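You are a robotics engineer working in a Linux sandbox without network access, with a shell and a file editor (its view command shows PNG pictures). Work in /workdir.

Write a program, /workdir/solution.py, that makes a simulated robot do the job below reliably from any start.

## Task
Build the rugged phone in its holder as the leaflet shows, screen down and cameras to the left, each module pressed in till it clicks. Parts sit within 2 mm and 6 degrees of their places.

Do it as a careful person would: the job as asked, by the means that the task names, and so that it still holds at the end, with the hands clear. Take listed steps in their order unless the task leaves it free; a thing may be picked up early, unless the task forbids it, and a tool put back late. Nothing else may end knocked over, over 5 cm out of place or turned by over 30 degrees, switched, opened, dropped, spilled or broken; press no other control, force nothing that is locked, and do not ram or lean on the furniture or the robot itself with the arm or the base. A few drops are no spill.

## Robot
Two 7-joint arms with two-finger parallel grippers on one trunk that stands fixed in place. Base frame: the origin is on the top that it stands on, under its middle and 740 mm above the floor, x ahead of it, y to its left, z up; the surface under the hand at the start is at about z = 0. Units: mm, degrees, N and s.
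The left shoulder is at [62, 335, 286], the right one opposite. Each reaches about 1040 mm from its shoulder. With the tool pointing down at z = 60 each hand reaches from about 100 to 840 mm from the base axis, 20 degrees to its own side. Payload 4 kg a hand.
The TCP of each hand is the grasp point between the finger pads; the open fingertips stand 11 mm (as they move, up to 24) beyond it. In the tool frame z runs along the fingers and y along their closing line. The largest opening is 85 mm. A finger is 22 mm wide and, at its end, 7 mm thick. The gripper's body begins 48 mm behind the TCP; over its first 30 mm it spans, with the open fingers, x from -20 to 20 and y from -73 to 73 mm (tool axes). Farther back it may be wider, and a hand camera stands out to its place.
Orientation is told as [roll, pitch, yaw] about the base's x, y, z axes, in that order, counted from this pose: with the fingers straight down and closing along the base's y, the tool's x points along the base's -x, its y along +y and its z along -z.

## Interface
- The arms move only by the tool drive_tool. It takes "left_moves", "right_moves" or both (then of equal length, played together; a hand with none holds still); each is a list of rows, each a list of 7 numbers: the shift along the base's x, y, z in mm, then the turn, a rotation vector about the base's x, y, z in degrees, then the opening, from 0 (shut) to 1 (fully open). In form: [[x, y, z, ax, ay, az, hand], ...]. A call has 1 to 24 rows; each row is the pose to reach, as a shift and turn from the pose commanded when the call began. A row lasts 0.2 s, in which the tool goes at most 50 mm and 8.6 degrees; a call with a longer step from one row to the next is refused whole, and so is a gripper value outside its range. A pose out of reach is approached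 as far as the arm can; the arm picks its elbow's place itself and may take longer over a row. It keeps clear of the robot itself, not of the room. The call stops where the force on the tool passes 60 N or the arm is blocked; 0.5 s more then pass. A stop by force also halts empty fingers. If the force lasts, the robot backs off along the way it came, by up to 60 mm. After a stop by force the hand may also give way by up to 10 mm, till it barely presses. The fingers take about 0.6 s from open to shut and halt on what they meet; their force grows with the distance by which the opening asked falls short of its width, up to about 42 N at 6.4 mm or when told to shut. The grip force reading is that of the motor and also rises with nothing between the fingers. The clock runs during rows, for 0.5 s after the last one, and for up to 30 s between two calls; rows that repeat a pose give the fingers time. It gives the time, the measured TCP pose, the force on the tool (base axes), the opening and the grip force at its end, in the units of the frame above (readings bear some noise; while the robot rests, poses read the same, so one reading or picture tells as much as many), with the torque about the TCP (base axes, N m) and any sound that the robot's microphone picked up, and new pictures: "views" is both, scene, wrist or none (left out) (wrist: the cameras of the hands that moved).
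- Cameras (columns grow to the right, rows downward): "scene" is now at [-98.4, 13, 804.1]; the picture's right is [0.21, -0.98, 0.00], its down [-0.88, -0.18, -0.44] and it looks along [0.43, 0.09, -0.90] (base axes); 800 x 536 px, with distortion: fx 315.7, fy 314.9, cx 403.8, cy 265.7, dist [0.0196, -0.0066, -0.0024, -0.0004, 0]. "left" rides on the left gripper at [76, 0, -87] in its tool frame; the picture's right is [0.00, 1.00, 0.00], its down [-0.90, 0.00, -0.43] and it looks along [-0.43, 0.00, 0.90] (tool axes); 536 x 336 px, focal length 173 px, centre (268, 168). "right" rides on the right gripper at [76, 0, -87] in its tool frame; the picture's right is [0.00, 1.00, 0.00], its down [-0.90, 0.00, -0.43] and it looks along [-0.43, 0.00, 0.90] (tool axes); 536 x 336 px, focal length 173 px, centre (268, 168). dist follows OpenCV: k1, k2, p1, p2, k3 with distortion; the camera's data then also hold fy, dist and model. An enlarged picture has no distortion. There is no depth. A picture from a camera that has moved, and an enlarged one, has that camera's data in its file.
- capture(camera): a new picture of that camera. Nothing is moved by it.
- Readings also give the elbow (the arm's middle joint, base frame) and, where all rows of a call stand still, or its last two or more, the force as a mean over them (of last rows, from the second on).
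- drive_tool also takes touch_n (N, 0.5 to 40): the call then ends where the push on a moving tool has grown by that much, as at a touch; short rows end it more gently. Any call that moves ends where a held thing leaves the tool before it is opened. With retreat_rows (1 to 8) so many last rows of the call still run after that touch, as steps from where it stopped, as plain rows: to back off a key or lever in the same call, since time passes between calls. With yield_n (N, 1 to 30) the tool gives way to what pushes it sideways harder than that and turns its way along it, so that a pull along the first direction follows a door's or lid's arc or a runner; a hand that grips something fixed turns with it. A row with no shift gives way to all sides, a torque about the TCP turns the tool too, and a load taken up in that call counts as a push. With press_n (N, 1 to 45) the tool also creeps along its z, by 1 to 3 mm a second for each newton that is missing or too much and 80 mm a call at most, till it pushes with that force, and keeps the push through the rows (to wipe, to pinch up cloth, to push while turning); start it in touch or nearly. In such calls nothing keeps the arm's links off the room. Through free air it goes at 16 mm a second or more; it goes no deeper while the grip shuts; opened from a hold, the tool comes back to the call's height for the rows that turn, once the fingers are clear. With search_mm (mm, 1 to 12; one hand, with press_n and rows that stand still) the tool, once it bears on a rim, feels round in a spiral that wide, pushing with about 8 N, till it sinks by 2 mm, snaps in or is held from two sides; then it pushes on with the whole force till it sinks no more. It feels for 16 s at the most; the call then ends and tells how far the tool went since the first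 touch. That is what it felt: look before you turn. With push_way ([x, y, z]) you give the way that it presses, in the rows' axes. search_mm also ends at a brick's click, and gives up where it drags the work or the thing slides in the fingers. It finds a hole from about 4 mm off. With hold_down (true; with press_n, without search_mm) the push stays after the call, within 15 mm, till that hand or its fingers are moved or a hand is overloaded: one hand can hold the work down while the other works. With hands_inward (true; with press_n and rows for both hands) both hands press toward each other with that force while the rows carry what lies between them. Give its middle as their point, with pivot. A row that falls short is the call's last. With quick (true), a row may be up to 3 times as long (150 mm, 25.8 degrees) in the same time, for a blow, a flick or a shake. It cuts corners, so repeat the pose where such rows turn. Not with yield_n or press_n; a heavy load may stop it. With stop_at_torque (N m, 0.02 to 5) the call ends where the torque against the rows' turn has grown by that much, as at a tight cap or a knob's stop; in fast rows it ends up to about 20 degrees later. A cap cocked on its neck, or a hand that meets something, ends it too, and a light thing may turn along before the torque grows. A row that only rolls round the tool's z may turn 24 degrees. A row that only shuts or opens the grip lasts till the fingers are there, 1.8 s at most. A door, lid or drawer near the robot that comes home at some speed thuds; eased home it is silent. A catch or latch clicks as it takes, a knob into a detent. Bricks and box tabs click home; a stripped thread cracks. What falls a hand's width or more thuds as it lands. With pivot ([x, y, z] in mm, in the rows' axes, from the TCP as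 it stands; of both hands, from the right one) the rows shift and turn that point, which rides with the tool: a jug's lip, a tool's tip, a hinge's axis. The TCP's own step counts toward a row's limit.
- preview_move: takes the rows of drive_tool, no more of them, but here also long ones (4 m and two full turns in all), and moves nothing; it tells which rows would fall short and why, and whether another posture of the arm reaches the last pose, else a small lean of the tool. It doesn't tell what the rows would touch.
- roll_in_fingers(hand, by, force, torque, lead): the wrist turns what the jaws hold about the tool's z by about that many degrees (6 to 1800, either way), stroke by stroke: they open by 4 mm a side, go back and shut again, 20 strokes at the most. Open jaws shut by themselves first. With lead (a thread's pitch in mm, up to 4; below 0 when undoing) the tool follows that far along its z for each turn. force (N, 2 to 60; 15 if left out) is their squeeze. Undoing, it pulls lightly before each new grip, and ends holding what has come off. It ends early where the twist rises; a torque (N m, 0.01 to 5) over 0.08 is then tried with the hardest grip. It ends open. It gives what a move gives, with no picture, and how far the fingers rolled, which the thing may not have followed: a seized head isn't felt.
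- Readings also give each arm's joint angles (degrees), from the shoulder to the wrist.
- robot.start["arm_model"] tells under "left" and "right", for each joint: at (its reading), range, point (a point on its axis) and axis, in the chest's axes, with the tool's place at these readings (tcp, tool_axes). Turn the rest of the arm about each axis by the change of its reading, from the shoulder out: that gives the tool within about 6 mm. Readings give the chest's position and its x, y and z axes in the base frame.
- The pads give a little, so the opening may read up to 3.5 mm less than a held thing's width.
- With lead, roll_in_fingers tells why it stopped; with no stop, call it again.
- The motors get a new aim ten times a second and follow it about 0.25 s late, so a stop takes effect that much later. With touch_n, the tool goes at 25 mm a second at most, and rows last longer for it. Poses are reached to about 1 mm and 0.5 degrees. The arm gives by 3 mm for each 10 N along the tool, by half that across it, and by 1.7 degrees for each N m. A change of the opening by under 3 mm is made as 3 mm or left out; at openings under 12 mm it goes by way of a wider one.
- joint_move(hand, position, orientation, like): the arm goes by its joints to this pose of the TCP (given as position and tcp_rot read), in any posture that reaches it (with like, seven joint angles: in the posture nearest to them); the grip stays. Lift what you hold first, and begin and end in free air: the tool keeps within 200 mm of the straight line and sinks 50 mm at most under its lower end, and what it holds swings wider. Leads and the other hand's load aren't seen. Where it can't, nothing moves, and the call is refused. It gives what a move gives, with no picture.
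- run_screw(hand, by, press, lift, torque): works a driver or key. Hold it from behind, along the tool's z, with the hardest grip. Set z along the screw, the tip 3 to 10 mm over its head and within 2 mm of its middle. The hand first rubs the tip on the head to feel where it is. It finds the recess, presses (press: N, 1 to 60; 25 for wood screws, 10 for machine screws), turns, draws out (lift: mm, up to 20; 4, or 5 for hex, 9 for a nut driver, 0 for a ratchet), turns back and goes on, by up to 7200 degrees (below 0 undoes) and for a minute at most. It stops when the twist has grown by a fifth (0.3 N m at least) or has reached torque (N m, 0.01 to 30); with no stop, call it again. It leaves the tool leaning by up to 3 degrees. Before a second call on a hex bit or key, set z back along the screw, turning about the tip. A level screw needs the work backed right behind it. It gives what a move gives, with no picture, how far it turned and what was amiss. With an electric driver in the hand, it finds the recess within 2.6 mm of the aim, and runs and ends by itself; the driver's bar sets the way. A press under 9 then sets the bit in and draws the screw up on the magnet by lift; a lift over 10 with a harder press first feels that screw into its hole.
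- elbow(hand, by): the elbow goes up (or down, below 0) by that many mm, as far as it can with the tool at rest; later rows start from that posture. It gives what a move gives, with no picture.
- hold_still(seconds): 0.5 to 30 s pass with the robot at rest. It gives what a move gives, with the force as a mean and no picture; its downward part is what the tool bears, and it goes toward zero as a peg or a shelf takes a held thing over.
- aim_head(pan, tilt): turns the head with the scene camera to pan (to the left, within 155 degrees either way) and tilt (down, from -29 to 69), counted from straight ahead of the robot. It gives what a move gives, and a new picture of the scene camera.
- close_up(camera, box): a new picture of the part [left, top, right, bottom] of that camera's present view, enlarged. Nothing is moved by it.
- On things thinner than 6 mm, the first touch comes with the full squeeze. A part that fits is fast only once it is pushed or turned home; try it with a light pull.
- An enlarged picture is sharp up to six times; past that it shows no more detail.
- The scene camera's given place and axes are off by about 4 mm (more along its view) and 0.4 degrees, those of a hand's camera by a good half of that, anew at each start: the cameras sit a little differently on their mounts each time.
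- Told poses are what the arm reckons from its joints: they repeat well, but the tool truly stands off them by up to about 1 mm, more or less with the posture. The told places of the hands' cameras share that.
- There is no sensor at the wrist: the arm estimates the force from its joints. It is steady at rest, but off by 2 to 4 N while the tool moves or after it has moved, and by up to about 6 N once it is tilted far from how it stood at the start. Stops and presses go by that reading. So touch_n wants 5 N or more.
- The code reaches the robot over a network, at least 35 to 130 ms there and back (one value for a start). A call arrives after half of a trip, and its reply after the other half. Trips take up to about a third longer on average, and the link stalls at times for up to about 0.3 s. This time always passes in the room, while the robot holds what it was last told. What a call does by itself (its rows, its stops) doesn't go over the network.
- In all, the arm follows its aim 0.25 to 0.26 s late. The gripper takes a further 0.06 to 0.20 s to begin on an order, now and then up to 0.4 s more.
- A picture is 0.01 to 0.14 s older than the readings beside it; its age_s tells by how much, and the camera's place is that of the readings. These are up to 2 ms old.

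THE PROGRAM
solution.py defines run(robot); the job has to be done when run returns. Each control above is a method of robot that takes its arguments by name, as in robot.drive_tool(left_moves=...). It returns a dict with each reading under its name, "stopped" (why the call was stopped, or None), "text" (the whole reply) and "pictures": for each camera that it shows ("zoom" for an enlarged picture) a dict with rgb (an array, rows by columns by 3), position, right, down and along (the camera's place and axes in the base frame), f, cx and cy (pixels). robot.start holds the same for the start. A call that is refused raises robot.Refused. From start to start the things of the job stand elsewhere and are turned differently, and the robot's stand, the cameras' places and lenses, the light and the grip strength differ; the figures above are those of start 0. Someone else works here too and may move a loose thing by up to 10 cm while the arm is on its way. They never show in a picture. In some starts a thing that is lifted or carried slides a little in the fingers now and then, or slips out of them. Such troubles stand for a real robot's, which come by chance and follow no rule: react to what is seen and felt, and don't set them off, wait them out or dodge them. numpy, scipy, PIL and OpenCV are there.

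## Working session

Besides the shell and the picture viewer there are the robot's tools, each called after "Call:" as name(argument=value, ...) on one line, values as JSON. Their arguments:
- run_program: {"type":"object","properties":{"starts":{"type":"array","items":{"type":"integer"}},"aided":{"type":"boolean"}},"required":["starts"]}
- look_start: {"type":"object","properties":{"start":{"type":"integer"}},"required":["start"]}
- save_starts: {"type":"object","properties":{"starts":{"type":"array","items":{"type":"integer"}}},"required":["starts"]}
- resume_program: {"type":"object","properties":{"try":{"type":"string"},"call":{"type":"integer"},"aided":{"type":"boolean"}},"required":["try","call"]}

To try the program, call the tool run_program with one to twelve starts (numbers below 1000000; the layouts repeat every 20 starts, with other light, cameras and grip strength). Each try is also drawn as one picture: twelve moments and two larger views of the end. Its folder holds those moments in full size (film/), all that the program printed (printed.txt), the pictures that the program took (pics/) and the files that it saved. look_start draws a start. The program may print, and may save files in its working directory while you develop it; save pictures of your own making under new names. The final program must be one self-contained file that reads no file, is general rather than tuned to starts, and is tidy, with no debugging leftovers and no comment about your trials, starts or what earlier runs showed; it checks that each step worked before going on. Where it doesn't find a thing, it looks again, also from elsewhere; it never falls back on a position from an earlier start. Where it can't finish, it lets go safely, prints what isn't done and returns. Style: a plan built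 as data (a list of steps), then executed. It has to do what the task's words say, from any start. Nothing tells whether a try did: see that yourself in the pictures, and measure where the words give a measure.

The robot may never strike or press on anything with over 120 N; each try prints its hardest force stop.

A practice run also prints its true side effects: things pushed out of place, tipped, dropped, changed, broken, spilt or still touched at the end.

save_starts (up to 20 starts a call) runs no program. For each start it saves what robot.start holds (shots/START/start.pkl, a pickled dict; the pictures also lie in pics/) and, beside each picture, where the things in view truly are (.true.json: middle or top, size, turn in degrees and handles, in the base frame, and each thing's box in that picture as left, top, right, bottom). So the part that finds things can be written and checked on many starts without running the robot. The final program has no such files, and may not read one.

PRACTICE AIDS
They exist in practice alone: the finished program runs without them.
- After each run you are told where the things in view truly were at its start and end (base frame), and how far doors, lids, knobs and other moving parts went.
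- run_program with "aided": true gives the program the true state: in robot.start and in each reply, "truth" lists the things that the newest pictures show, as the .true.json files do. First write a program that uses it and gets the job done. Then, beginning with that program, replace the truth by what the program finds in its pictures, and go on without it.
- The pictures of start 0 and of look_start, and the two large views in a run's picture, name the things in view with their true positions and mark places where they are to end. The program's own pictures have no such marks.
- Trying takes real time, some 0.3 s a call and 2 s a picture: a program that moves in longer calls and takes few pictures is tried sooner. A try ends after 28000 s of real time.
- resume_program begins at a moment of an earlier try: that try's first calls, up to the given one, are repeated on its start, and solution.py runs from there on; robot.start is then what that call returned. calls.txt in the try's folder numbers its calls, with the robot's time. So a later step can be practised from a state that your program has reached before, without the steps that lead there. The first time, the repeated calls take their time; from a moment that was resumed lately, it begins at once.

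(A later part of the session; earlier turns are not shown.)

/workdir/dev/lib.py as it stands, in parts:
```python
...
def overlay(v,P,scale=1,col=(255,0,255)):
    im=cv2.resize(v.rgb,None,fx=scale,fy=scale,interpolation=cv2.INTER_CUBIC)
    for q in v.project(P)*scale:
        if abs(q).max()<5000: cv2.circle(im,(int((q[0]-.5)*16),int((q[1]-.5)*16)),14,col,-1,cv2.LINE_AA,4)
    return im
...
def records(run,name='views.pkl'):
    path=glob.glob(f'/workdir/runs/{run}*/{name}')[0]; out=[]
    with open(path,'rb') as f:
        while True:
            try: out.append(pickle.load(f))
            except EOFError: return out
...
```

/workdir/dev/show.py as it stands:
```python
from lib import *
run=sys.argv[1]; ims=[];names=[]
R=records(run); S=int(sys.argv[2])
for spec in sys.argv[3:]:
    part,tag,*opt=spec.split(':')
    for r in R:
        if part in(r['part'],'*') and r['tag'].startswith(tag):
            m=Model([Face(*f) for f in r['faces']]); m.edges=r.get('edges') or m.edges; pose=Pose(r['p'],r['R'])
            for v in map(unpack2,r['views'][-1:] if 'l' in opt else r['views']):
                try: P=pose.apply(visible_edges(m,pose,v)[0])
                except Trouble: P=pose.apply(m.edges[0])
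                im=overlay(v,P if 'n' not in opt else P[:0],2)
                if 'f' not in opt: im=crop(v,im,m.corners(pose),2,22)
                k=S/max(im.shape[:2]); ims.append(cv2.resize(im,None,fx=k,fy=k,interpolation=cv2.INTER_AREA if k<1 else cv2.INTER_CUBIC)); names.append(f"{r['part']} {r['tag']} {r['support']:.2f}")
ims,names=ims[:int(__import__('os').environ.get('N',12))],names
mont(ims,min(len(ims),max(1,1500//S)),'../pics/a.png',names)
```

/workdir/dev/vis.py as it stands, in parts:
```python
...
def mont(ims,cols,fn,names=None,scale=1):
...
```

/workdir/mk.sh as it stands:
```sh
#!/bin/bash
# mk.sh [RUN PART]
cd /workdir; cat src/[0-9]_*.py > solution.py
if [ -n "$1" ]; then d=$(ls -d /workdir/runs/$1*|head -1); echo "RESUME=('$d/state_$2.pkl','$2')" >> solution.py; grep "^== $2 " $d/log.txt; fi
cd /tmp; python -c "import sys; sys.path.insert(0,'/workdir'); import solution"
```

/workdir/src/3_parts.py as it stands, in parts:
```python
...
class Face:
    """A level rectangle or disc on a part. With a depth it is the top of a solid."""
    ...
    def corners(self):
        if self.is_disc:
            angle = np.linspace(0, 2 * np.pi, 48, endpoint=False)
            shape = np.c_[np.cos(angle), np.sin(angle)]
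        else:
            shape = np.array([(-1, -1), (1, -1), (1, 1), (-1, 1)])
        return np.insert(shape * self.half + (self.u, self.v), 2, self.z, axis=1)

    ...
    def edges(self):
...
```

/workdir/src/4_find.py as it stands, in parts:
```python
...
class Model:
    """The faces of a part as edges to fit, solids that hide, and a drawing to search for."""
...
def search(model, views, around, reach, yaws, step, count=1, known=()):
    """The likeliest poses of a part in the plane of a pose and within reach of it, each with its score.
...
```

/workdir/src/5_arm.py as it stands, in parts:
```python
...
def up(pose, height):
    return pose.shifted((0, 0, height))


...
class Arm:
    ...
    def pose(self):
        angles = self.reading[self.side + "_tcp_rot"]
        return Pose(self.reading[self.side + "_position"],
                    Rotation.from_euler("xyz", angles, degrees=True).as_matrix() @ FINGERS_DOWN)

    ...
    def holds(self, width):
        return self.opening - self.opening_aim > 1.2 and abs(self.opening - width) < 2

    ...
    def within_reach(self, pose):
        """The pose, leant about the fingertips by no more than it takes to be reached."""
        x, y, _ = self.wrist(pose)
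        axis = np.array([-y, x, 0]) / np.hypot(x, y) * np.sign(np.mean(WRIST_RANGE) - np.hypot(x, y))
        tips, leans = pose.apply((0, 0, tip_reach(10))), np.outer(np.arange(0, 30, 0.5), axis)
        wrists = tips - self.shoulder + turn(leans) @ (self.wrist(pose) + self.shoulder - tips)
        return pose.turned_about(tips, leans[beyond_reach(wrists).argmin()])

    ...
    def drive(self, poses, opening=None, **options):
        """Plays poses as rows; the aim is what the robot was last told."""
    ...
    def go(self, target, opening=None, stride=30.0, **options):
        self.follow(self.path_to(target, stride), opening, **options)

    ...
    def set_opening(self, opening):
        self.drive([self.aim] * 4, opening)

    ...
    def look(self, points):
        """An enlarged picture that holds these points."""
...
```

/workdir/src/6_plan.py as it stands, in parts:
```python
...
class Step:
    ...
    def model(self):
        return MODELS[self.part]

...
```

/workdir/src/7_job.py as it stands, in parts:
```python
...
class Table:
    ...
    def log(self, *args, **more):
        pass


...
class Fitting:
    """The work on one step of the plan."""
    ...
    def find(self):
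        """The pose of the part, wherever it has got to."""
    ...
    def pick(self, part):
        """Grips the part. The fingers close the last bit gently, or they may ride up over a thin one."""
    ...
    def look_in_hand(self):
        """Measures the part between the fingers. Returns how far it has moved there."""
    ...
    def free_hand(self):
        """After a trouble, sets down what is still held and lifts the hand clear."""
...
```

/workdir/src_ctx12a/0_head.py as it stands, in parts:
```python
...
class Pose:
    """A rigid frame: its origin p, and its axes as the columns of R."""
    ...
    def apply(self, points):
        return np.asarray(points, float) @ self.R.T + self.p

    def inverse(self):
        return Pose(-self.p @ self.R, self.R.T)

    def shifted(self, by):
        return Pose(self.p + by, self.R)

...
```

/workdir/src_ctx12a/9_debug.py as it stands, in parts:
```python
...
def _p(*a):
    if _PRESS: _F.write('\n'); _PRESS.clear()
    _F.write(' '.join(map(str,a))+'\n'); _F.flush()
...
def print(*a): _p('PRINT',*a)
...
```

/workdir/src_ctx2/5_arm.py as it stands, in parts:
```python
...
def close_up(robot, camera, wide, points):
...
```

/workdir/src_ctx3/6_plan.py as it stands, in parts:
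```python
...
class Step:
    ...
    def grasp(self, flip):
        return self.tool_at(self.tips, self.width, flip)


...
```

```bash
cd /workdir; awk '/^== charge/,0' runs/065_start134/log.txt | cut -c1-200 | head -40; echo; for r in 125:charge:card 132:coil:cover; do IFS=: read a b c <<< "$r"; awk "/^== $b/,/^== $c/" runs/065_start$a/log.txt | cut -c1-170; done
```

```text
== charge call 265 real 649
422 charge phone l (373.2 180.1 20.23 y-90.1 t0.1) s=0.87  
431 charge first l (367.4 444.2 13.00 y-117.5 t0.0) s=0.82  
434 charge second l (367.5 444.2 12.25 y-116.4 t0.5) s=0.84 0 
443 charge gripped l  [-0.30 -0.09 22.62 | t0.1] u 0 31 w20.8 g18 F[-2  0  0]
451 charge in hand l (385.2 122.2 40.38 y-89.8 t2.3) s=0.99 [-0.30 -0.56 -0.00 | 0.4 2.2 0.3] 
463 charge down l  [-0.18 0.85 0.14 | -0.0 -0.1 -0.2] 4.00 w20.8 g18 F[-2  0  1]
463 charge in hand l (385.8 120.7 27.90 y-90.0 t0.3) s=1.00 [-0.00 -0.03 0.00 | -0.2 -0.0 -0.1] 
466 charge seated l (388.3 123.7 25.00 y-90.6 t2.7) s=0.42 [-2.18 2.22 1.00 | -2.7 -0.5 -0.5] 
PRINT charge board: it has not landed on its seat
472 charge first l (383.8 134.3 2.00 y-90.1 t0.0) s=0.28  
476 charge second l (388.0 123.0 28.51 y-90.3 t30.8) s=0.32 0 
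PRINT charge board: what lies there is something else
504 charge phone r (372.3 179.9 20.28 y-89.8 t0.6) s=0.80  
508 charge first r (382.8 134.5 2.00 y-90.1 t0.0) s=0.26  
512 charge second r (387.0 123.8 26.91 y-90.1 t27.1) s=0.31 0 
PRINT charge board: what lies there is something else
HITS 3 [(5, 434, 173, 2, -5, 0, 0.63), (5, 433, 178, 13, -5, 0, 0.63), (4, 436, 189, 2, -7, 0, 0.61), (5, 433, 171, 13, -5, 0, 0.6)]
573 charge first r (429.9 172.6 13.00 y-5.0 t0.0) s=0.63  
576 charge second r (431.9 180.6 21.04 y173.8 t4.6) s=0.47 4 
PRINT charge board: what lies there is something else
591 charge first r (431.3 190.4 13.00 y-5.0 t0.0) s=0.65  
594 charge second r (433.9 202.1 21.87 y174.6 t0.3) s=0.56 4 
PRINT charge board: what lies there is something else
610 charge first r (430.4 175.4 13.00 y-1.7 t0.0) s=0.57  
614 charge second r (423.4 185.4 48.18 y-5.2 t1.5) s=0.43 2 
PRINT charge board: what lies there is something else
630 charge first r (431.5 193.0 13.00 y-5.0 t0.0) s=0.65  
633 charge second r (432.9 191.2 21.80 y174.7 t0.5) s=0.54 4 
PRINT charge board: what lies there is something else
HITS 4 [(4, 262, 113, 13, 126, 0, 0.59), (4, 272, 120, 13, 126, 0, 0.59), (4, 272, 120, 13, 126, 0, 0.59), (4, 257, 111, 2, 126, 0, 0.58)]
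693 charge first l (243.7 117.5 13.00 y120.9 t0.0) s=0.55  
697 charge second l (249.1 115.1 29.01 y127.9 t2.6) s=0.36 5 
PRINT charge board: what lies there is something else
721 charge first r (273.1 116.8 13.00 y130.9 t0.0) s=0.55  
724 charge second r (273.2 119.6 15.33 y126.5 t3.4) s=0.33 5 
PRINT charge board: what lies there is something else
740 charge first r (269.7 114.6 13.00 y130.9 t0.0) s=0.55  
744 charge second r (266.9 116.5 9.26 y133.7 t7.8) s=0.37 4 
PRINT charge board: what lies there is something else

== charge call 282 real 708
465 charge phone l (373.6 -21.1 20.69 y-90.0 t0.5) s=0.76  
473 charge first l (457.4 336.4 13.00 y-71.5 t0.0) s=0.61  
477 charge second l (457.4 336.9 13.82 y-71.5 t1.5) s=0.79 0 
488 charge gripped l  [0.06 -1.18 24.00 | t23.9] u 24 31 w20.8 g18 F[ 0  0 -1]
499 charge in hand l (386.4 -80.3 39.10 y-89.8 t1.5) s=0.90 [0.07 -0.22 -0.00 | 0.2 -1.3 0.2] 
511 charge down l  [-0.27 0.51 -0.14 | 0.2 0.2 -0.1] 4.69 w20.8 g18 F[2 0 0]
511 charge in hand l (386.6 -80.2 28.85 y-89.8 t0.8) s=0.89 [0.01 0.04 -0.02 | 0.6 -0.3 -0.0] 
514 charge seated l (387.8 -76.4 25.00 y-89.7 t2.2) s=0.39 [-3.30 1.24 1.00 | -1.9 -1.2 0.2] 
PRINT charge board: it has not landed on its seat
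525 charge first l (392.3 -77.7 26.78 y-78.7 t28.0) s=0.49  
529 charge second l (392.5 -78.4 26.45 y-67.0 t4.5) s=0.77 0 
549 charge gripped l  [-0.07 2.45 24.27 | t4.1] u -4 31 w20.4 g18 F[0 0 2]
551 charge in hand l (386.8 -79.4 38.83 y-89.8 t1.9) s=0.99 [0.01 0.30 0.01 | -1.9 1.0 0.1] 
557 charge down l  [-0.14 -0.13 -0.09 | 0.2 -0.0 -0.1] 2.30 w20.4 g17 F[0 0 2]
557 charge in hand l (386.6 -79.5 26.07 y-89.9 t0.5) s=1.00 [0.00 -0.03 0.00 | -0.4 -0.1 -0.0] 
560 charge seated l (386.0 -79.1 25.00 y-90.5 t0.5) s=0.92 [-0.64 -0.56 1.00 | 0.2 0.5 -0.5] 
charge press [0.2 1.0] -1.2:7 -0.9:12 -0.1:17snap 0.0:22 
== card call 353 real 825
== coil call 667 real 1207
977 coil phone l (323.4 129.7 19.89 y-90.1 t0.1) s=0.86  
984 coil first l (156.0 -121.3 13.00 y-85.3 t0.0) s=0.87  
987 coil second l (155.8 -121.7 12.55 y-85.0 t0.3) s=0.92 0 
996 coil gripped l  [-0.17 -0.08 23.12 | t4.0] u -4 36 w26.0 g17 F[ 2 -4  0]
1004 coil in hand l (312.4 105.9 44.16 y-90.1 t0.9) s=0.89 [-0.18 -1.11 -0.00 | -0.1 0.7 -0.1] 
1010 coil down l  [0.04 -0.12 -0.09 | 0.1 -0.1 0.1] 3.40 w26.0 g18 F[ 3 -3  0]
1010 coil in hand l (313.4 105.9 33.27 y-90.2 t0.2) s=0.89 [0.00 -0.01 -0.00 | -0.1 0.0 -0.1] 
1013 coil seated l (308.9 106.0 31.00 y-89.6 t2.6) s=0.30 [-0.34 -4.44 1.00 | -2.5 0.5 0.5] 
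PRINT charging coil: it has not landed on its seat
1019 coil first l (314.2 115.6 37.00 y-90.1 t0.0) s=0.20  
PRINT charging coil: it is not where it was seen
1041 coil phone r (322.9 129.9 20.25 y-90.0 t0.1) s=0.82  
1044 coil first r (313.6 120.1 13.00 y-85.1 t0.0) s=0.23  
PRINT charging coil: it is not where it was seen
HITS 3 [(0, 260, 104, 2, 134, 0, 0.78), (1, 254, 29, 2, 149, 0, 0.39), (1, 261, 105, 2, 131, 0, 0.39), (1, 237, 40, 2, 150, 0, 0.37)]
1073 coil first r (259.5 103.9 2.00 y-45.6 t0.0) s=0.87  
1076 coil second r (260.8 104.2 4.92 y-47.2 t15.3) s=0.92 0 
1094 coil gripped r  [0.16 7.67 23.01 | t7.8] u -8 36 w26.0 g17 F[-3  1  2]
1098 coil in hand r (313.4 105.7 44.41 y-90.1 t0.5) s=0.90 [0.17 0.25 -0.03 | 0.4 -0.1 -0.1] 
1103 coil down r  [-0.31 0.07 -0.20 | 0.2 -0.1 0.1] 3.57 w26.0 g17 F[ 0  2 -3]
1103 coil in hand r (312.4 106.1 33.91 y-90.1 t0.2) s=0.90 [-0.00 -0.01 0.00 | -0.0 -0.0 -0.0] 
1107 coil seated r (311.9 105.9 31.00 y-90.4 t0.3) s=1.00 [0.01 -1.01 1.00 | 0.1 0.2 -0.4] 
coil press [0.3 -0.4] -0.3:6 -0.1:10 0.0:15 0.2:21 1.1:26snap 1.2:32 
== cover call 766 real 1379
```

```bash
cd /workdir/dev; N=6 python show.py 065_start134 480 charge:second:f:l "charge:in hand:f" charge:seated:f 2>&1 | tail -3; cat > show4.py <<'E'
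from lib import *
run=sys.argv[1]; ims=[];names=[]
R=records(run); S=int(sys.argv[2]); a,b=map(float,sys.argv[3:5])
for r in R:
    if a<=r['t']<=b and r['tag'] not in('first',):
        m=Model([Face(*f) for f in r['faces']]); m.edges=r.get('edges') or m.edges; pose=Pose(r['p'],r['R'])
        for v in map(unpack2,r['views']):
            im=overlay(v,pose.apply(m.edges[0]),2)
            k=S/max(im.shape[:2]); ims.append(cv2.resize(im,None,fx=k,fy=k,interpolation=cv2.INTER_AREA if k<1 else cv2.INTER_CUBIC)); names.append(f"{r['t']:.0f} {r['tag']} {r['support']:.2f}")
mont(ims,min(len(ims),max(1,1500//S)),'../pics/a.png',names)
E
```

```text
(no output)
```

```bash
cd /workdir/dev; python show4.py 065_start134 480 460 480; cp ../pics/a.png ../pics/b.png; python show4.py 065_start132 480 1008 1015; python - <<'E'
import cv2,numpy as np
a,b=cv2.imread('../pics/a.png'),cv2.imread('../pics/b.png')
W=max(a.shape[1],b.shape[1]); f=lambda x:cv2.copyMakeBorder(x,0,0,0,W-x.shape[1],0)
cv2.imwrite('../pics/a.png',np.vstack([f(b),f(a)]))
E
sed -n '/^29[5-9]\|^30[0-9]/p' ../runs/065_start134/calls.txt | cut -c1-260; grep -n "HITS\|survey" ../runs/065_start134/log.txt | cut -c1-200
```

```text
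295 457.1 s drive_tool
296 459.1 s drive_tool
297 461.1 s drive_tool
298 463.1 s drive_tool
299 463.2 s close_up
300 464.9 s drive_tool
301 466.3 s drive_tool
302 466.4 s close_up
303 467.9 s drive_tool
304 469.1 s drive_tool
305 470.8 s drive_tool
306 472.2 s drive_tool
307 472.3 s close_up
308 475.1 s drive_tool
309 476.5 s drive_tool
1:survey 331 phone [373.12 181.43 20.00 | 0.0 0.0 -88.6] 2 20 {'frame': (218, 170, -54), 'cover': (478, 227, -93), 'grip': (295, -164, 66), 'window': (175, -143, 69), 'coil': (189, -81, 67), 'speaker'
80:HITS 3 [(5, 434, 173, 2, -5, 0, 0.63), (5, 433, 178, 13, -5, 0, 0.63), (4, 436, 189, 2, -7, 0, 0.61), (5, 433, 171, 13, -5, 0, 0.6)]
93:HITS 4 [(4, 262, 113, 13, 126, 0, 0.59), (4, 272, 120, 13, 126, 0, 0.59), (4, 272, 120, 13, 126, 0, 0.59), (4, 257, 111, 2, 126, 0, 0.58)]
106:survey 1158 phone [372.09 179.93 20.00 | 0.0 0.0 -89.8] 2 13 {'cover': (478, 227, -93), 'grip': (295, -164, 66), 'window': (174, -143, 69), 'coil': (188, -81, 67), 'ribbon': (249, -142, 62), 'cell
107:HITS 7 [(1, 540, 172, 2, -88, 0, 0.77), (5, 565, 238, 2, -19, 0, 0.61), (2, 498, -147, 2, -7, 0, 0.56), (5, 569, 135, 2, -23, 0, 0.56)]
117:HITS 8 [(5, 436, 179, 2, -11, 0, 0.53), (5, 436, 175, 13, -5, 0, 0.53), (5, 436, 175, 13, -5, 0, 0.53), (4, 436, 175, 13, -7, 0, 0.52)]
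130:HITS 9 [(4, 275, 122, 13, -51, 0, 0.54), (5, 275, 118, 13, 128, 0, 0.54), (4, 275, 122, 13, -51, 0, 0.54), (4, 275, 121, 13, -51, 0, 0.53)]
143:survey 1835 phone [372.09 179.93 20.00 | 0.0 0.0 -89.8] 2 14 {'cover': (479, 228, -93), 'grip': (295, -164, 66), 'window': (174, -143, 69), 'coil': (189, -81, 67), 'ribbon': (249, -142, 62), 'cell
146:HITS 12 [(1, 541, 172, 2, 92, 0, 0.73), (3, 258, 115, 2, 128, 0, 0.59), (3, 264, 119, 13, 128, 0, 0.59), (5, 589, 61, 2, -121, 0, 0.55)]
```

View /workdir/pics/a.png

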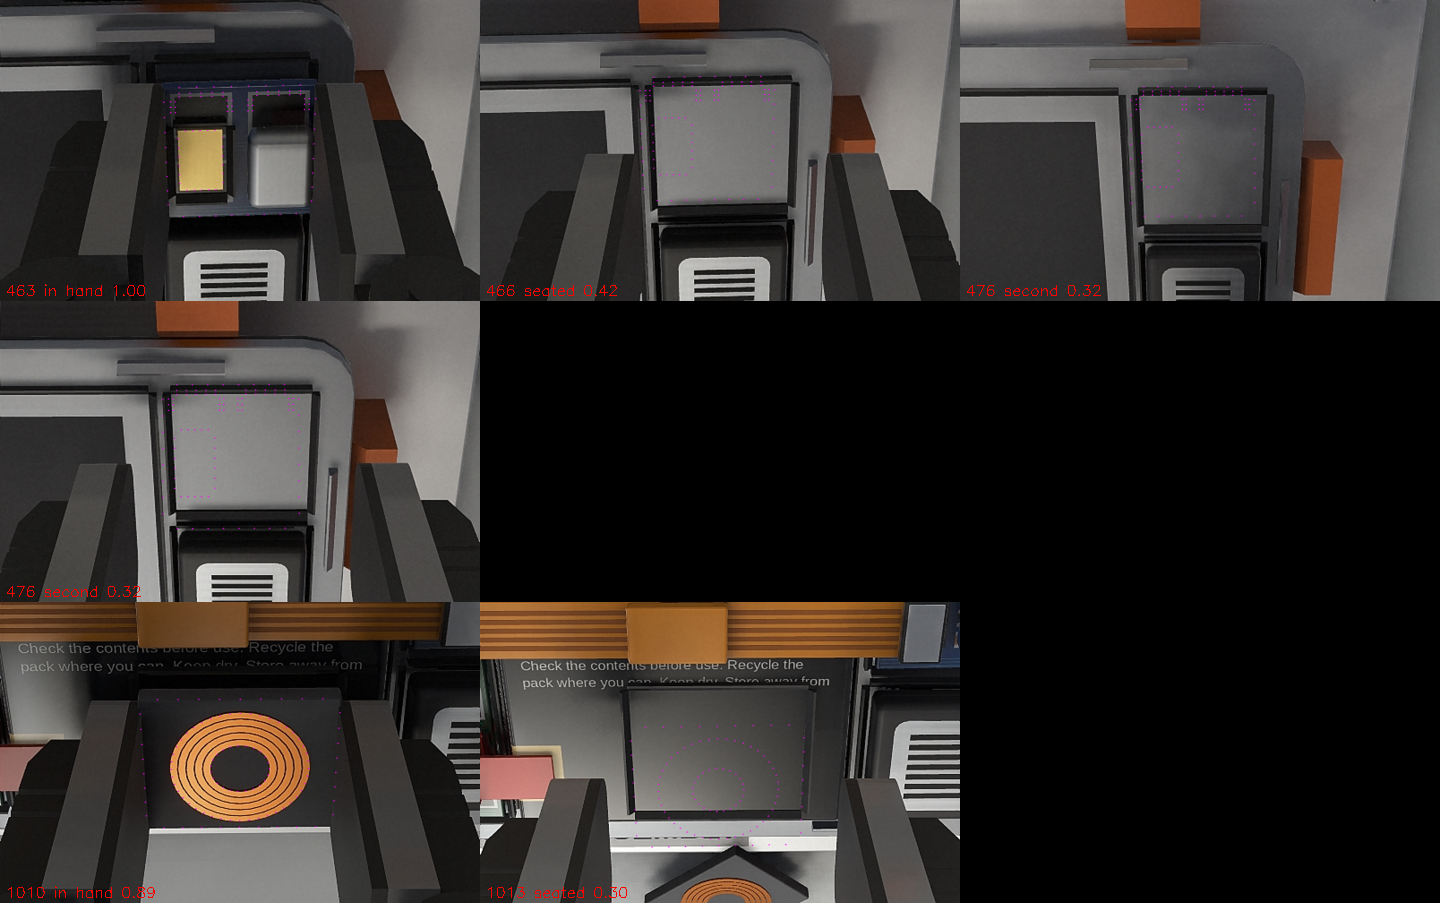

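```bash
cd /workdir; cat > dev/jump.py <<'E'
import glob,re,collections,numpy as np,sys
rows=[]
for f in sorted(glob.glob('/workdir/runs/0*/log.txt')):
    if int(f.split('/')[-2][:3])<int(sys.argv[1]): continue
    L=open(f).read().split('\n')
    for i,l in enumerate(L):
        m=re.match(r'\d+ (\w+) down (\w)\s+\[(.*?)\] ([\d.]+)',l)
        if m and i+3<len(L) and ' seated ' in L[i+2]:
            s=re.search(r's=([\d.]+) \[(\S+) (\S+)',L[i+2])
            bad='not landed' in L[i+3]
            rows.append((m.group(1),float(m.group(4)),bad,np.hypot(float(s.group(2)),float(s.group(3)))))
            if bad:
                nxt=[x for x in L[i+3:i+80] if ' second ' in x and float(re.search(r's=(-?[\d.]+)',x).group(1))>.6][:1]
                print(f.split('/')[-2],l[:75],'|',re.search(r'\(.*?\)',L[i+1]).group(),'->',nxt and re.search(r'\(.*',nxt[0]).group())
for p in dict.fromkeys(r[0] for r in rows):
    h=np.array([r[1] for r in rows if r[0]==p]); print(p,len(h),np.percentile(h,[0,25,50,75,100]).round(1),sum(r[2] for r in rows if r[0]==p))
for a,b in((0,1.6),(1.6,2.2),(2.2,2.8),(2.8,3.3),(3.3,3.8),(3.8,4.5),(4.5,20)):
    r=[x for x in rows if a<=x[1]<b]; print(a,b,len(r),sum(x[2] for x in r),sum(x[3]>1.3 for x in r))
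E
python dev/jump.py 30
```

```text
046_start69 952 earpiece down r  [0.34 -0.04 -0.07 | -0.0 0.0 0.1] 4.09 w14.0 g18 F[ 0  | (230.5 15.3 27.56 y-45.3 t0.6) -> []
065_start125 511 charge down l  [-0.27 0.51 -0.14 | 0.2 0.2 -0.1] 4.69 w20.8 g18 F[2 0 0 | (386.6 -80.2 28.85 y-89.8 t0.8) -> (392.5 -78.4 26.45 y-67.0 t4.5) s=0.77 0 
065_start132 1010 coil down l  [0.04 -0.12 -0.09 | 0.1 -0.1 0.1] 3.40 w26.0 g18 F[ 3 -3  | (313.4 105.9 33.27 y-90.2 t0.2) -> (260.8 104.2 4.92 y-47.2 t15.3) s=0.92 0 
065_start134 463 charge down l  [-0.18 0.85 0.14 | -0.0 -0.1 -0.2] 4.00 w20.8 g18 F[-2   | (385.8 120.7 27.90 y-90.0 t0.3) -> []
frame 112 [1.5 1.5 1.5 1.5 1.5] 0
antenna 108 [1.5 1.5 1.6 1.9 3.5] 0
earpiece 108 [1.5 1.7 2.  3.  5.1] 1
board 111 [1.5 3.6 3.9 4.3 5. ] 0
speaker 105 [1.5 1.5 1.6 2.  3.4] 0
charge 111 [ 2.3  4.3  4.6  4.9 10.2] 2
card 102 [1.5 1.6 1.9 2.3 4.9] 0
shield 102 [1.5 1.6 1.8 2.2 4.1] 0
small 104 [1.7 3.1 3.4 3.7 6.5] 0
medium 103 [2.1 2.7 3.  3.3 5.3] 0
large 99 [1.5 2.1 2.4 2.7 3.5] 0
cell 107 [1.5 1.5 1.5 1.5 4.7] 0
ribbon 100 [1.5 1.8 2.  2.4 2.9] 0
link 98 [1.5 1.5 1.6 2.  3.2] 0
coil 101 [1.5 3.  3.2 3.6 4.2] 1
cover 108 [1.5 1.5 1.5 1.5 1.5] 0
grip 99 [1.5 1.6 1.8 2.  3.9] 0
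reader 97 [1.5 1.6 1.8 2.  2.8] 0
window 98 [1.5 1.5 1.8 2.3 3.4] 0
motor 107 [1.7 2.2 2.5 2.8 3.8] 0
0 1.6 650 0 6
1.6 2.2 524 0 3
2.2 2.8 320 0 3
2.8 3.3 201 0 4
3.3 3.8 140 1 4
3.8 4.5 145 2 2
4.5 20 100 1 3
```

```bash
cd /workdir; ls runs/065_start134/film | tr '\n' ' '; python - <<'E'
import cv2,glob,numpy as np
im=cv2.imread('/workdir/runs/065_start134/film.png'); print(im.shape)
h=im.shape[0]; cv2.imwrite('/workdir/pics/a.png',im[int(h*0.55):])
E
```

```text
00_0s.png 01_73s.png 02_108s.png 03_153s.png 04_216s.png 05_302s.png 06_463s.png 07_687s.png 08_923s.png 09_1083s.png 10_1278s.png 11_1432s.png (1000, 1280, 3)
```

View /workdir/pics/a.png

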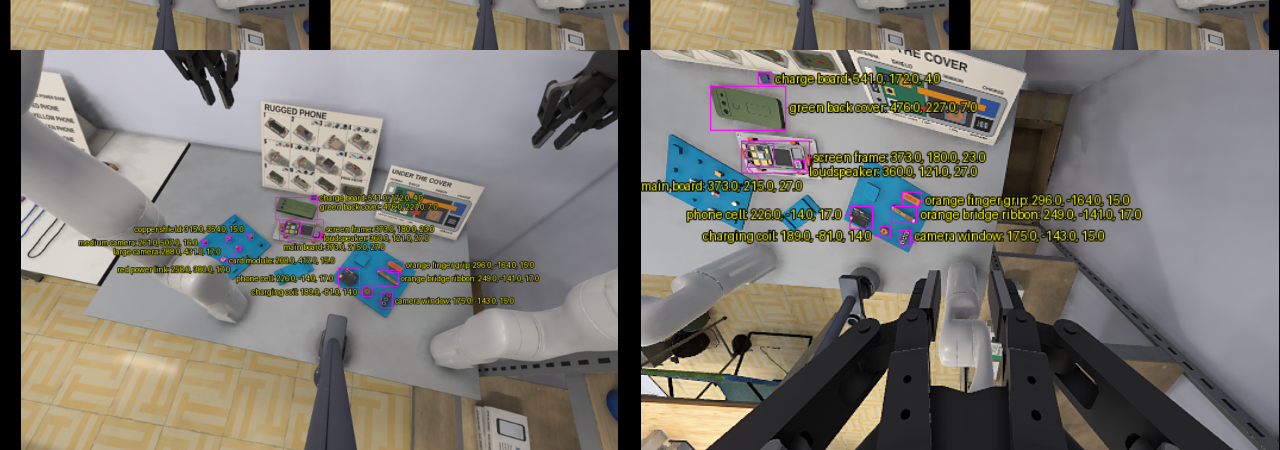

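```bash
cd /workdir; grep -h "charge down" runs/0[456]*/log.txt | sed 's/.*\[\(.*\) |.*/\1/' | awk '{d=sqrt($1*$1+$2*$2); printf "%.1f\n", d}' | sort -n | uniq -c | tr '\n' ';'; grep "charge down" runs/065_start134/log.txt
cat > solution.py <<'E'
import numpy as np, cv2
def run(robot):
    s=robot.start; print({k:v for k,v in s.items() if k.startswith('left')})
    def pic(n):
        p=robot.close_up(camera='left',box=[178,70,358,183])['pictures']['zoom']['rgb']; cv2.imwrite(n+'.png',np.asarray(p,np.uint8)[...,::-1])
    r=robot.drive_tool(left_moves=[[0,0,0,0,0,0,26/85]]*4); print(r['text'][:600])
    pic('a')
    r=robot.drive_tool(left_moves=[[0,0,z,0,0,0,26/85] for z in (5.3,10.7,16,16)]); print(r['text'][:600])
    pic('b')
E
```

```text
      1 0.0;     19 0.1;     25 0.2;     25 0.3;      5 0.4;      2 0.5;      4 0.6;      3 0.7;      1 0.9;      2 1.1;463 charge down l  [-0.18 0.85 0.14 | -0.0 -0.1 -0.2] 4.00 w20.8 g18 F[-2  0  1]
```

Call:
resume_program(try="065_start134", call=299)

```text
start 134: the program ran to its end; ended at 467 s after 4 calls; force stops 0; side effects: none; picture: runs/066_start134/film.png
truly, at the start (base frame, mm): screen frame middle [218.0, 171.0, 16.0], turned -53.0 degrees; earpiece middle [314.0, 475.0, 16.0], turned -128.0 degrees; antenna block middle [341.0, 399.0, 16.0], turned -127.0 degrees; main board middle [302.0, -51.0, 16.0], turned -115.0 degrees; charge board middle [368.0, 444.0, 16.0], turned -116.0 degrees; loudspeaker middle [182.0, 372.0, 16.0], turned -119.0 degrees; copper shield middle [315.0, 354.0, 15.0], turned -122.0 degrees; card module middle [208.0, 417.0, 15.0], turned -115.0 degrees; large camera middle [288.0, 431.0, 17.0], turned -122.0 degrees; medium camera middle [261.0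, 507.0, 16.0], turned -128.0 degrees; small camera middle [289.0, 309.0, 16.0], turned -120.0 degrees; phone cell middle [226.0, -14.0, 17.0], turned -117.0 degrees; charging coil middle [189.0, -81.0, 14.0], turned -114.0 degrees; red power link middle [258.0, 380.0, 17.0], turned -121.0 degrees; orange bridge ribbon middle [249.0, -141.0, 17.0], turned -118.0 degrees; green back cover middle [476.0, 227.0, 7.0], turned -95.0 degrees
truly, at the end (base frame, mm): screen frame middle [373.0, 180.0, 23.0], turned -90.0 degrees; antenna block middle [390.0, 247.0, 27.0], turned -90.0 degrees; main board middle [373.0, 215.0, 27.0], turned -89.0 degrees; charge board middle [541.0, 172.0, 4.0], turned -87.0 degrees; loudspeaker middle [360.0, 121.0, 27.0], turned -90.0 degrees; copper shield middle [315.0, 354.0, 15.0], turned -122.0 degrees; card module middle [208.0, 417.0, 15.0], turned -115.0 degrees; large camera middle [288.0, 431.0, 17.0], turned -122.0 degrees; phone cell middle [226.0, -14.0, 17.0], turned -117.0 degrees; charging coil middle [189.0, -81.0, 14.0], turned -114.0 degrees; red power link middle [258.0, 380.0, 17.0], turned -121.0 degrees; orange bridge ribbon middle [249.0, -141.0, 17.0], turned -118.0 degrees; green back cover middle [476.0, 227.0, 7.0], turned -95.0 degrees; camera window middle [175.0, -143.0, 15.0], turned -112.0 degrees; orange finger grip middle [296.0, -164.0, 15.0], turned -115.0 degrees; screen rest board middle [218.0, 171.0, 7.0], turned -53.0 degrees
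{'left_position': [386.3, 121.6, 50.6], 'left_tcp_rot': [2.2, -0.5, -180.0], 'left_wrist_force': [-1.9, 0.4, 0.8], 'left_ft_torque': [0.03, -0.19, 0.06], 'left_opening': 20.8, 'left_finger_force': 18.3, 'left_joint angles': [39.7, 33.8, 12.5, 118.1, -18.7, 29.3, -13.0], 'left_elbow': [245.0, 183.8, 634.9]}
time_s: 464.9
left_position: [386.8, 122.0, 50.1]
left_tcp_rot: [2.2, -0.5, -180.0]
left_wrist_force: [-1.0, 0.1, 0.4]
left_mean force: [0.11, 0.65, 1.82]
left_ft_torque: [0.09, -0.16, 0.11]
left_opening: 26.0
left_finger_force: 0.1
left_joint angles: [39.6, 33.9, 12.4, 118.1, -18.7, 29.3, -12.9]
left_elbow: [245.1, 184.0, 634.2]
right_position: [349.1, -305.0, 509.8]
right_tcp_rot: [0.1, 0.0, -175.2]
right_wrist_force: [-0.5, -0.7, 0.1]
right_mean force: [-0.55, -0.4, -0.31]
right_ft_torque: [0.14, -0.02, -0.11]
right_opening: 0.0
right_finger_force: 37.5
right_joint angles: [12.5, -0.7, 7.6,
time_s: 466.4
left_position: [386.9, 121.4, 66.3]
left_tcp_rot: [2.2, -0.5, -180.0]
left_wrist_force: [-0.9, 0.1, -1.8]
left_ft_torque: [0.08, 0.03, -0.08]
left_opening: 26.0
left_finger_force: 0.1
left_joint angles: [40.5, 31.8, 13.5, 117.5, -17.6, 32.0, -14.0]
left_elbow: [233.0, 190.1, 643.0]
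right_position: [349.2, -305.0, 509.7]
right_tcp_rot: [0.1, 0.0, -175.2]
right_wrist_force: [-0.5, -0.6, 0.1]
right_ft_torque: [0.14, -0.02, -0.11]
right_opening: 0.0
right_finger_force: 37.8
right_joint angles: [12.5, -0.7, 7.6, 69.6, 0.2, 111.0, 0.0]
right_elbow: [56.9, -335.9, 706.9]
left joints all
```

```bash
cd /workdir; python - <<'E'
import cv2,numpy as np
d='runs/066_start134/'
cv2.imwrite('pics/a.png',np.hstack([cv2.imread(d+n+'.png') for n in 'ab']))
E
```

```text
(no output)
```

View /workdir/pics/a.png

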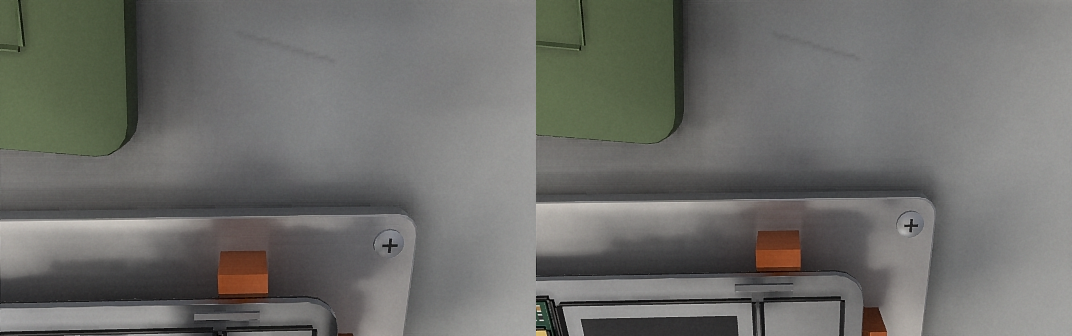

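```bash
cd /workdir; echo 0 > /workdir/exp/k.txt
cat > solution.py <<'E'
import numpy as np, cv2
def run(robot):
    dz,w=0,24
    def pic(n):
        p=robot.close_up(camera='left',box=[198,170,338,258])['pictures']['zoom']['rgb']; cv2.imwrite(n+'.png',np.asarray(p,np.uint8)[...,::-1])
    if dz: robot.drive_tool(left_moves=[[0,0,z,0,0,0,17.5/85] for z in (1,dz,dz,dz)])
    r=robot.drive_tool(left_moves=[[0,0,0,0,0,0,w/85]]*4); print(r['left_position'],r['left_opening'],r.get('heard'))
    pic('a')
E
```

```text
(no output)
```

Call:
resume_program(try="065_start134", call=299)

```text
start 134: the program ran to its end; ended at 465 s after 2 calls; force stops 0; side effects: none; picture: runs/067_start134/film.png
truly, at the start (base frame, mm): screen frame middle [218.0, 171.0, 16.0], turned -53.0 degrees; earpiece middle [314.0, 475.0, 16.0], turned -128.0 degrees; antenna block middle [341.0, 399.0, 16.0], turned -127.0 degrees; main board middle [302.0, -51.0, 16.0], turned -115.0 degrees; charge board middle [368.0, 444.0, 16.0], turned -116.0 degrees; loudspeaker middle [182.0, 372.0, 16.0], turned -119.0 degrees; copper shield middle [315.0, 354.0, 15.0], turned -122.0 degrees; card module middle [208.0, 417.0, 15.0], turned -115.0 degrees; large camera middle [288.0, 431.0, 17.0], turned -122.0 degrees; medium camera middle [261.0, 507.0, 16.0], turned -128.0 degrees; small camera middle [289.0, 309.0, 16.0], turned -120.0 degrees; phone cell middle [226.0, -14.0, 17.0], turned -117.0 degrees; charging coil middle [189.0, -81.0, 14.0], turned -114.0 degrees; red power link middle [258.0, 380.0, 17.0], turned -121.0 degrees; orange bridge ribbon middle [249.0, -141.0, 17.0], turned -118.0 degrees; green back cover middle [476.0, 227.0, 7.0], turned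 -95.0 degrees
truly, at the end (base frame, mm): screen frame middle [373.0, 180.0, 23.0], turned -90.0 degrees; vibration coin motor middle [355.0, 247.0, 26.0], turned -120.0 degrees; earpiece middle [373.0, 247.0, 27.0], turned -90.0 degrees; antenna block middle [390.0, 247.0, 27.0], turned -90.0 degrees; main board middle [373.0, 215.0, 27.0], turned -89.0 degrees; charge board middle [541.0, 172.0, 4.0], turned -87.0 degrees; loudspeaker middle [360.0, 121.0, 27.0], turned -90.0 degrees; copper shield middle [315.0, 354.0, 15.0], turned -122.0 degrees; card module middle [208.0, 417.0, 15.0], turned -115.0 degrees; large camera middle [288.0, 431.0, 17.0], turned -122.0 degrees; small camera middle [289.0, 309.0, 16.0], turned -120.0 degrees; phone cell middle [226.0, -14.0, 17.0], turned -117.0 degrees; charging coil middle [189.0, -81.0, 14.0], turned -114.0 degrees; red power link middle [258.0, 380.0, 17.0], turned -121.0 degrees; orange bridge ribbon middle [249.0, -141.0, 17.0], turned -118.0 degrees; green back cover middle [476.0, 227.0, 7.0], turned -95.0 degrees
[386.9, 122.0, 49.9] 24.0 None
```

```bash
cd /workdir; sed -i 's/dz,w=0,24/dz,w=0.01,26/' solution.py
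```

```text
(no output)
```

Call:
resume_program(try="065_start134", call=299)

```text
start 134: the program ran to its end; ended at 466 s after 3 calls; force stops 0; side effects: none; picture: runs/068_start134/film.png
truly, at the start (base frame, mm): screen frame middle [218.0, 171.0, 16.0], turned -53.0 degrees; earpiece middle [314.0, 475.0, 16.0], turned -128.0 degrees; antenna block middle [341.0, 399.0, 16.0], turned -127.0 degrees; main board middle [302.0, -51.0, 16.0], turned -115.0 degrees; charge board middle [368.0, 444.0, 16.0], turned -116.0 degrees; loudspeaker middle [182.0, 372.0, 16.0], turned -119.0 degrees; copper shield middle [315.0, 354.0, 15.0], turned -122.0 degrees; card module middle [208.0, 417.0, 15.0], turned -115.0 degrees; large camera middle [288.0, 431.0, 17.0], turned -122.0 degrees; medium camera middle [261.0, 507.0, 16.0], turned -128.0 degrees; small camera middle [289.0, 309.0, 16.0], turned -120.0 degrees; phone cell middle [226.0, -14.0, 17.0], turned -117.0 degrees; charging coil middle [189.0, -81.0, 14.0], turned -114.0 degrees; red power link middle [258.0, 380.0, 17.0], turned -121.0 degrees; orange bridge ribbon middle [249.0, -141.0, 17.0], turned -118.0 degrees; green back cover middle [476.0, 227.0, 7.0], turned -95.0 degrees
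truly, at the end (base frame, mm): screen frame middle [373.0, 180.0, 23.0], turned -90.0 degrees; vibration coin motor middle [355.0, 248.0, 26.0], turned -120.0 degrees; earpiece middle [373.0, 248.0, 27.0], turned -91.0 degrees; antenna block middle [391.0, 248.0, 27.0], turned -90.0 degrees; main board middle [373.0, 216.0, 27.0], turned -89.0 degrees; charge board middle [386.0, 122.0, 28.0], turned -87.0 degrees; loudspeaker middle [360.0, 122.0, 27.0], turned -90.0 degrees; copper shield middle [315.0, 354.0, 15.0], turned -122.0 degrees; card module middle [208.0, 417.0, 15.0], turned -115.0 degrees; large camera middle [288.0, 431.0, 17.0], turned -122.0 degrees; small camera middle [289.0, 309.0, 16.0], turned -120.0 degrees; phone cell middle [226.0, -14.0, 17.0], turned -117.0 degrees; charging coil middle [189.0, -81.0, 14.0], turned -114.0 degrees; red power link middle [258.0, 380.0, 17.0], turned -121.0 degrees; orange bridge ribbon middle [249.0, -141.0, 17.0], turned -118.0 degrees; green back cover middle [476.0, 227.0, 7.0], turned -95.0 degrees
[386.7, 121.5, 50.5] 26.0 None
```

```bash
cd /workdir; cat > solution.py <<'E'
import numpy as np, cv2
def run(robot):
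    r=robot.hold_still(seconds=1.3); print(r['left_position'],r['left_opening'])
    r=robot.drive_tool(left_moves=[[0,0,0,0,0,0,26/85]]*4); print(r['left_position'],r['left_opening'],r.get('heard'))
E
grep -B6 -A8 "not landed" runs/046_start69/log.txt | cut -c1-150 | head -30
```

```text
913 earpiece second r (137.1 111.8 3.94 y-42.3 t19.0) s=0.66 0 
935 earpiece gripped r  [4.58 0.61 26.65 | t24.0] v -24 24 w14.0 g18 F[-1 -2  2]
939 earpiece in hand r (230.0 17.3 38.55 y-43.7 t0.8) s=0.92 [-0.79 0.66 -0.04 | -0.1 -1.0 1.5] 
952 earpiece down r  [0.34 -0.04 -0.07 | -0.0 0.0 0.1] 4.09 w14.0 g18 F[ 0 -1  1]
952 earpiece in hand r (230.5 15.3 27.56 y-45.3 t0.6) s=0.91 [-0.00 -0.02 0.02 | -0.2 0.5 -0.1] 
957 earpiece seated r (234.4 17.7 25.00 y-50.2 t1.1) s=0.29 [1.52 4.45 1.00 | 1.1 -0.1 -5.1] 
PRINT earpiece: it has not landed on its seat
972 earpiece phone r (277.8 -32.3 20.28 y-45.0 t0.1) s=0.96  
975 earpiece first r (232.6 17.2 26.00 y-40.1 t0.0) s=0.30  
PRINT earpiece: it is not where it was seen
998 earpiece phone l (277.0 -33.1 20.16 y-45.4 t0.2) s=0.95  
1002 earpiece first l (238.1 23.5 37.00 y-45.0 t0.0) s=0.41  
1006 earpiece second l (241.3 26.3 25.48 y-44.8 t7.0) s=0.48 0 
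PRINT earpiece: what lies there is something else
HITS 9 [(3, 266, 31, 2, 45, 0, 0.59), (2, 166, 16, 13, 140, 0, 0.49), (2, 201, 58, 2, 140, 0, 0.48), (2, 198, 54, 2, 140, 0, 0.47)]
```

Call:
resume_program(try="065_start134", call=299)

```text
start 134: the program ran to its end; ended at 467 s after 2 calls; force stops 0; side effects: none; picture: runs/069_start134/film.png
truly, at the start (base frame, mm): screen frame middle [218.0, 171.0, 16.0], turned -53.0 degrees; earpiece middle [314.0, 475.0, 16.0], turned -128.0 degrees; antenna block middle [341.0, 399.0, 16.0], turned -127.0 degrees; main board middle [302.0, -51.0, 16.0], turned -115.0 degrees; charge board middle [368.0, 444.0, 16.0], turned -116.0 degrees; loudspeaker middle [182.0, 372.0, 16.0], turned -119.0 degrees; copper shield middle [315.0, 354.0, 15.0], turned -122.0 degrees; card module middle [208.0, 417.0, 15.0], turned -115.0 degrees; large camera middle [288.0, 431.0, 17.0], turned -122.0 degrees; medium camera middle [261.0, 507.0, 16.0], turned -128.0 degrees; small camera middle [289.0, 309.0, 16.0], turned -120.0 degrees; phone cell middle [226.0, -14.0, 17.0], turned -117.0 degrees; charging coil middle [189.0, -81.0, 14.0], turned -114.0 degrees; red power link middle [258.0, 380.0, 17.0], turned -121.0 degrees; orange bridge ribbon middle [249.0, -141.0, 17.0], turned -118.0 degrees; green back cover middle [476.0, 227.0, 7.0], turned -95.0 degrees
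truly, at the end (base frame, mm): screen frame middle [373.0, 180.0, 23.0], turned -90.0 degrees; vibration coin motor middle [355.0, 248.0, 26.0], turned -120.0 degrees; earpiece middle [373.0, 248.0, 27.0], turned -91.0 degrees; antenna block middle [391.0, 248.0, 27.0], turned -90.0 degrees; main board middle [373.0, 216.0, 27.0], turned -89.0 degrees; charge board middle [386.0, 121.0, 28.0], turned -87.0 degrees; loudspeaker middle [360.0, 122.0, 27.0], turned -90.0 degrees; copper shield middle [315.0, 354.0, 15.0], turned -122.0 degrees; card module middle [208.0, 417.0, 15.0], turned -115.0 degrees; large camera middle [288.0, 431.0, 17.0], turned -122.0 degrees; small camera middle [289.0, 309.0, 16.0], turned -120.0 degrees; phone cell middle [226.0, -14.0, 17.0], turned -117.0 degrees; charging coil middle [189.0, -81.0, 14.0], turned -114.0 degrees; red power link middle [258.0, 380.0, 17.0], turned -121.0 degrees; orange bridge ribbon middle [249.0, -141.0, 17.0], turned -118.0 degrees; green back cover middle [476.0, 227.0, 7.0], turned -95.0 degrees
[386.7, 121.5, 50.6] 20.8
[386.7, 121.5, 50.5] 26.0 None
```

```bash
cd /workdir; cat > exp/cycle.py <<'E'

# ---- experiment: repeated drops
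PARTS=('charge','card','shield','coil'); BELOW=1.8; FALL=3.6; CYCLES=250; AT_SEAT=False
def _cycles(self,part,tool,fall,label):
    arm,w=self.arm,self.grasp.hold.width; rng=np.random.default_rng(1)
    for n in range(CYCLES):
        h=fall+rng.uniform(-.4,.4); d=tool.p-arm.aim.p
        rows=[[*d,0,0,0,(w+2.2)/85]]*3+[[*d,0,0,0,(w-3.5)/85]]*2+[[d[0],d[1],d[2]+h,0,0,0,(w-3.5)/85]]*2
        r=arm.robot.drive_tool(**{arm.side+'_moves':np.array(rows).tolist()}); arm.reading=r; arm.aim=up(tool,h); arm.opening_aim=w-3.5
        if r['stopped'] or not arm.holds(w):
            arm.aim=arm.pose; _p('CYC',label,self.step.part,'lost at',n,r['stopped'],arm.opening); break
        if n%10==9:
            self.held=arm.pose.inverse()@up(part,h); self.look_in_hand(); now=arm.pose@self.held
            back=(part.p-now.p)*(1,1,0)
            if np.linalg.norm(back)>1.5: _p('CYC drift',n,back.round(1))
            arm.drive([arm.aim.shifted(back)]*2)
        arm.drive([arm.aim],w+5.3)
        if arm.clicked: _p('CYC clicked',n); break
    else: _p('CYC',label,self.step.part,'no jump in',CYCLES)
    self.held=None; arm.set_opening(w+8); arm.go(arm.within_reach(up(arm.aim,20)))
    v=arm.look(self.model.corners(part,30)); cv2.imwrite(f'cyc_{self.step.part}_{label}.png',v.rgb[...,::-1])
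def _co5(self):
    if self.step.part not in PARTS:
        self.table.places[self.step.part]=self.guess; return
    try:
        part=self.find(); self.pick(part); hold=self.grasp.hold
        tool=up(self.arm.aim,-(hold.top-hold.bite+BELOW)); self.arm.set_opening(hold.width+5.3)
        _cycles(self,part,tool,FALL,'stand')
    except Trouble as t: _p('CYC trouble',self.step.part,t); self.held=None; self.free_hand()
Fitting.carry_out=_co5
E
./mk.sh 065_start134 charge && cat exp/cycle.py >> solution.py
```

```text
== charge call 265 real 649
```

Call:
resume_program(try="065_start134", call=265)

```text
start 134: the program ran to its end; ended at 4046 s after 2311 calls; force stops 0; side effects: none; picture: runs/070_start134/film.png
truly, at the start (base frame, mm): screen frame middle [218.0, 171.0, 16.0], turned -53.0 degrees; earpiece middle [314.0, 475.0, 16.0], turned -128.0 degrees; antenna block middle [341.0, 399.0, 16.0], turned -127.0 degrees; main board middle [302.0, -51.0, 16.0], turned -115.0 degrees; charge board middle [368.0, 444.0, 16.0], turned -116.0 degrees; loudspeaker middle [182.0, 372.0, 16.0], turned -119.0 degrees; copper shield middle [315.0, 354.0, 15.0], turned -122.0 degrees; card module middle [208.0, 417.0, 15.0], turned -115.0 degrees; large camera middle [288.0, 431.0, 17.0], turned -122.0 degrees; medium camera middle [261.0, 507.0, 16.0], turned -128.0 degrees; small camera middle [289.0, 309.0, 16.0], turned -120.0 degrees; phone cell middle [226.0, -14.0, 17.0], turned -117.0 degrees; charging coil middle [189.0, -81.0, 14.0], turned -114.0 degrees; red power link middle [258.0, 380.0, 17.0], turned -121.0 degrees; orange bridge ribbon middle [249.0, -141.0, 17.0], turned -118.0 degrees; green back cover middle [476.0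, 227.0, 7.0], turned -95.0 degrees
truly, at the end (base frame, mm): screen frame middle [373.0, 180.0, 23.0], turned -90.0 degrees; antenna block middle [391.0, 248.0, 27.0], turned -90.0 degrees; main board middle [373.0, 216.0, 27.0], turned -89.0 degrees; charge board middle [369.0, 444.0, 16.0], turned -117.0 degrees; loudspeaker middle [360.0, 122.0, 27.0], turned -90.0 degrees; copper shield middle [316.0, 354.0, 15.0], turned -123.0 degrees; card module middle [208.0, 417.0, 15.0], turned -115.0 degrees; large camera middle [288.0, 430.0, 17.0], turned -122.0 degrees; medium camera middle [261.0, 507.0, 16.0], turned -128.0 degrees; phone cell middle [226.0, -14.0, 17.0], turned -117.0 degrees; charging coil middle [190.0, -81.0, 14.0], turned -113.0 degrees; red power link middle [258.0, 380.0, 17.0], turned -121.0 degrees; orange bridge ribbon middle [249.0, -141.0, 17.0], turned -118.0 degrees; green back cover middle [476.0, 227.0, 7.0], turned -95.0 degrees; camera window middle [175.0, -143.0, 15.0], turned -112.0 degrees; orange finger grip middle [296.0, -164.0, 15.0], turned -115.0 degrees
```

```bash
cd /workdir; grep "CYC\|END\|HEARD\|gripped" runs/070_*/log.txt | cut -c1-170
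```

```text
449 charge gripped l  [0.04 -0.07 23.17 | t0.1] u 0 31 w20.8 g19 F[-2  0  2]
CYC drift 9 [ 1.3 -1.  -0. ]
CYC drift 29 [-1.8  1.  -0. ]
CYC drift 79 [-1.7  0.9 -0. ]
CYC drift 119 [-2.   1.5 -0. ]
CYC drift 179 [-1.6  0.7 -0. ]
CYC drift 199 [-1.6  0.4 -0. ]
CYC drift 209 [-1.2  1.  -0. ]
CYC drift 249 [-1.4  0.7 -0. ]
CYC stand charge no jump in 250
1342 card gripped l  [-0.03 0.15 25.94 | t18.8] u -18 24 w14.0 g14 F[0 1 0]
CYC drift 19 [ 2.4 -0.8 -0. ]
CYC drift 159 [-1.6  0.1 -0. ]
CYC drift 179 [ 1.9 -0.7 -0. ]
CYC stand card no jump in 250
2259 shield gripped l  [-0.25 5.28 24.67 | t4.0] u -4 24 w14.0 g14 F[-2  0  1]
CYC drift 9 [ 1.5 -1.2 -0. ]
CYC drift 19 [ 1.4 -1.1 -0. ]
CYC drift 59 [ 1.7 -1.1 -0. ]
CYC drift 69 [ 1.6 -1.1 -0. ]
CYC drift 79 [ 1.7 -1.3 -0. ]
CYC drift 159 [-1.2  0.9 -0. ]
CYC drift 189 [ 1.6 -1.  -0. ]
CYC drift 219 [ 1.5 -1.1 -0. ]
CYC stand shield no jump in 250
3179 coil gripped l  [-0.18 -2.09 22.57 | t0.2] u 0 36 w26.0 g19 F[-2  2  1]
CYC drift 69 [-1.9  1.  -0. ]
CYC drift 119 [-1.5  0.8 -0. ]
CYC drift 149 [-1.4  1.3 -0. ]
CYC drift 169 [-1.7  1.3 -0. ]
CYC drift 189 [-1.7  0.4 -0. ]
CYC drift 199 [-2.1  0.8 -0. ]
CYC drift 219 [-1.7  1.  -0. ]
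CYC stand coil no jump in 250
END real 3538 rss 196
```

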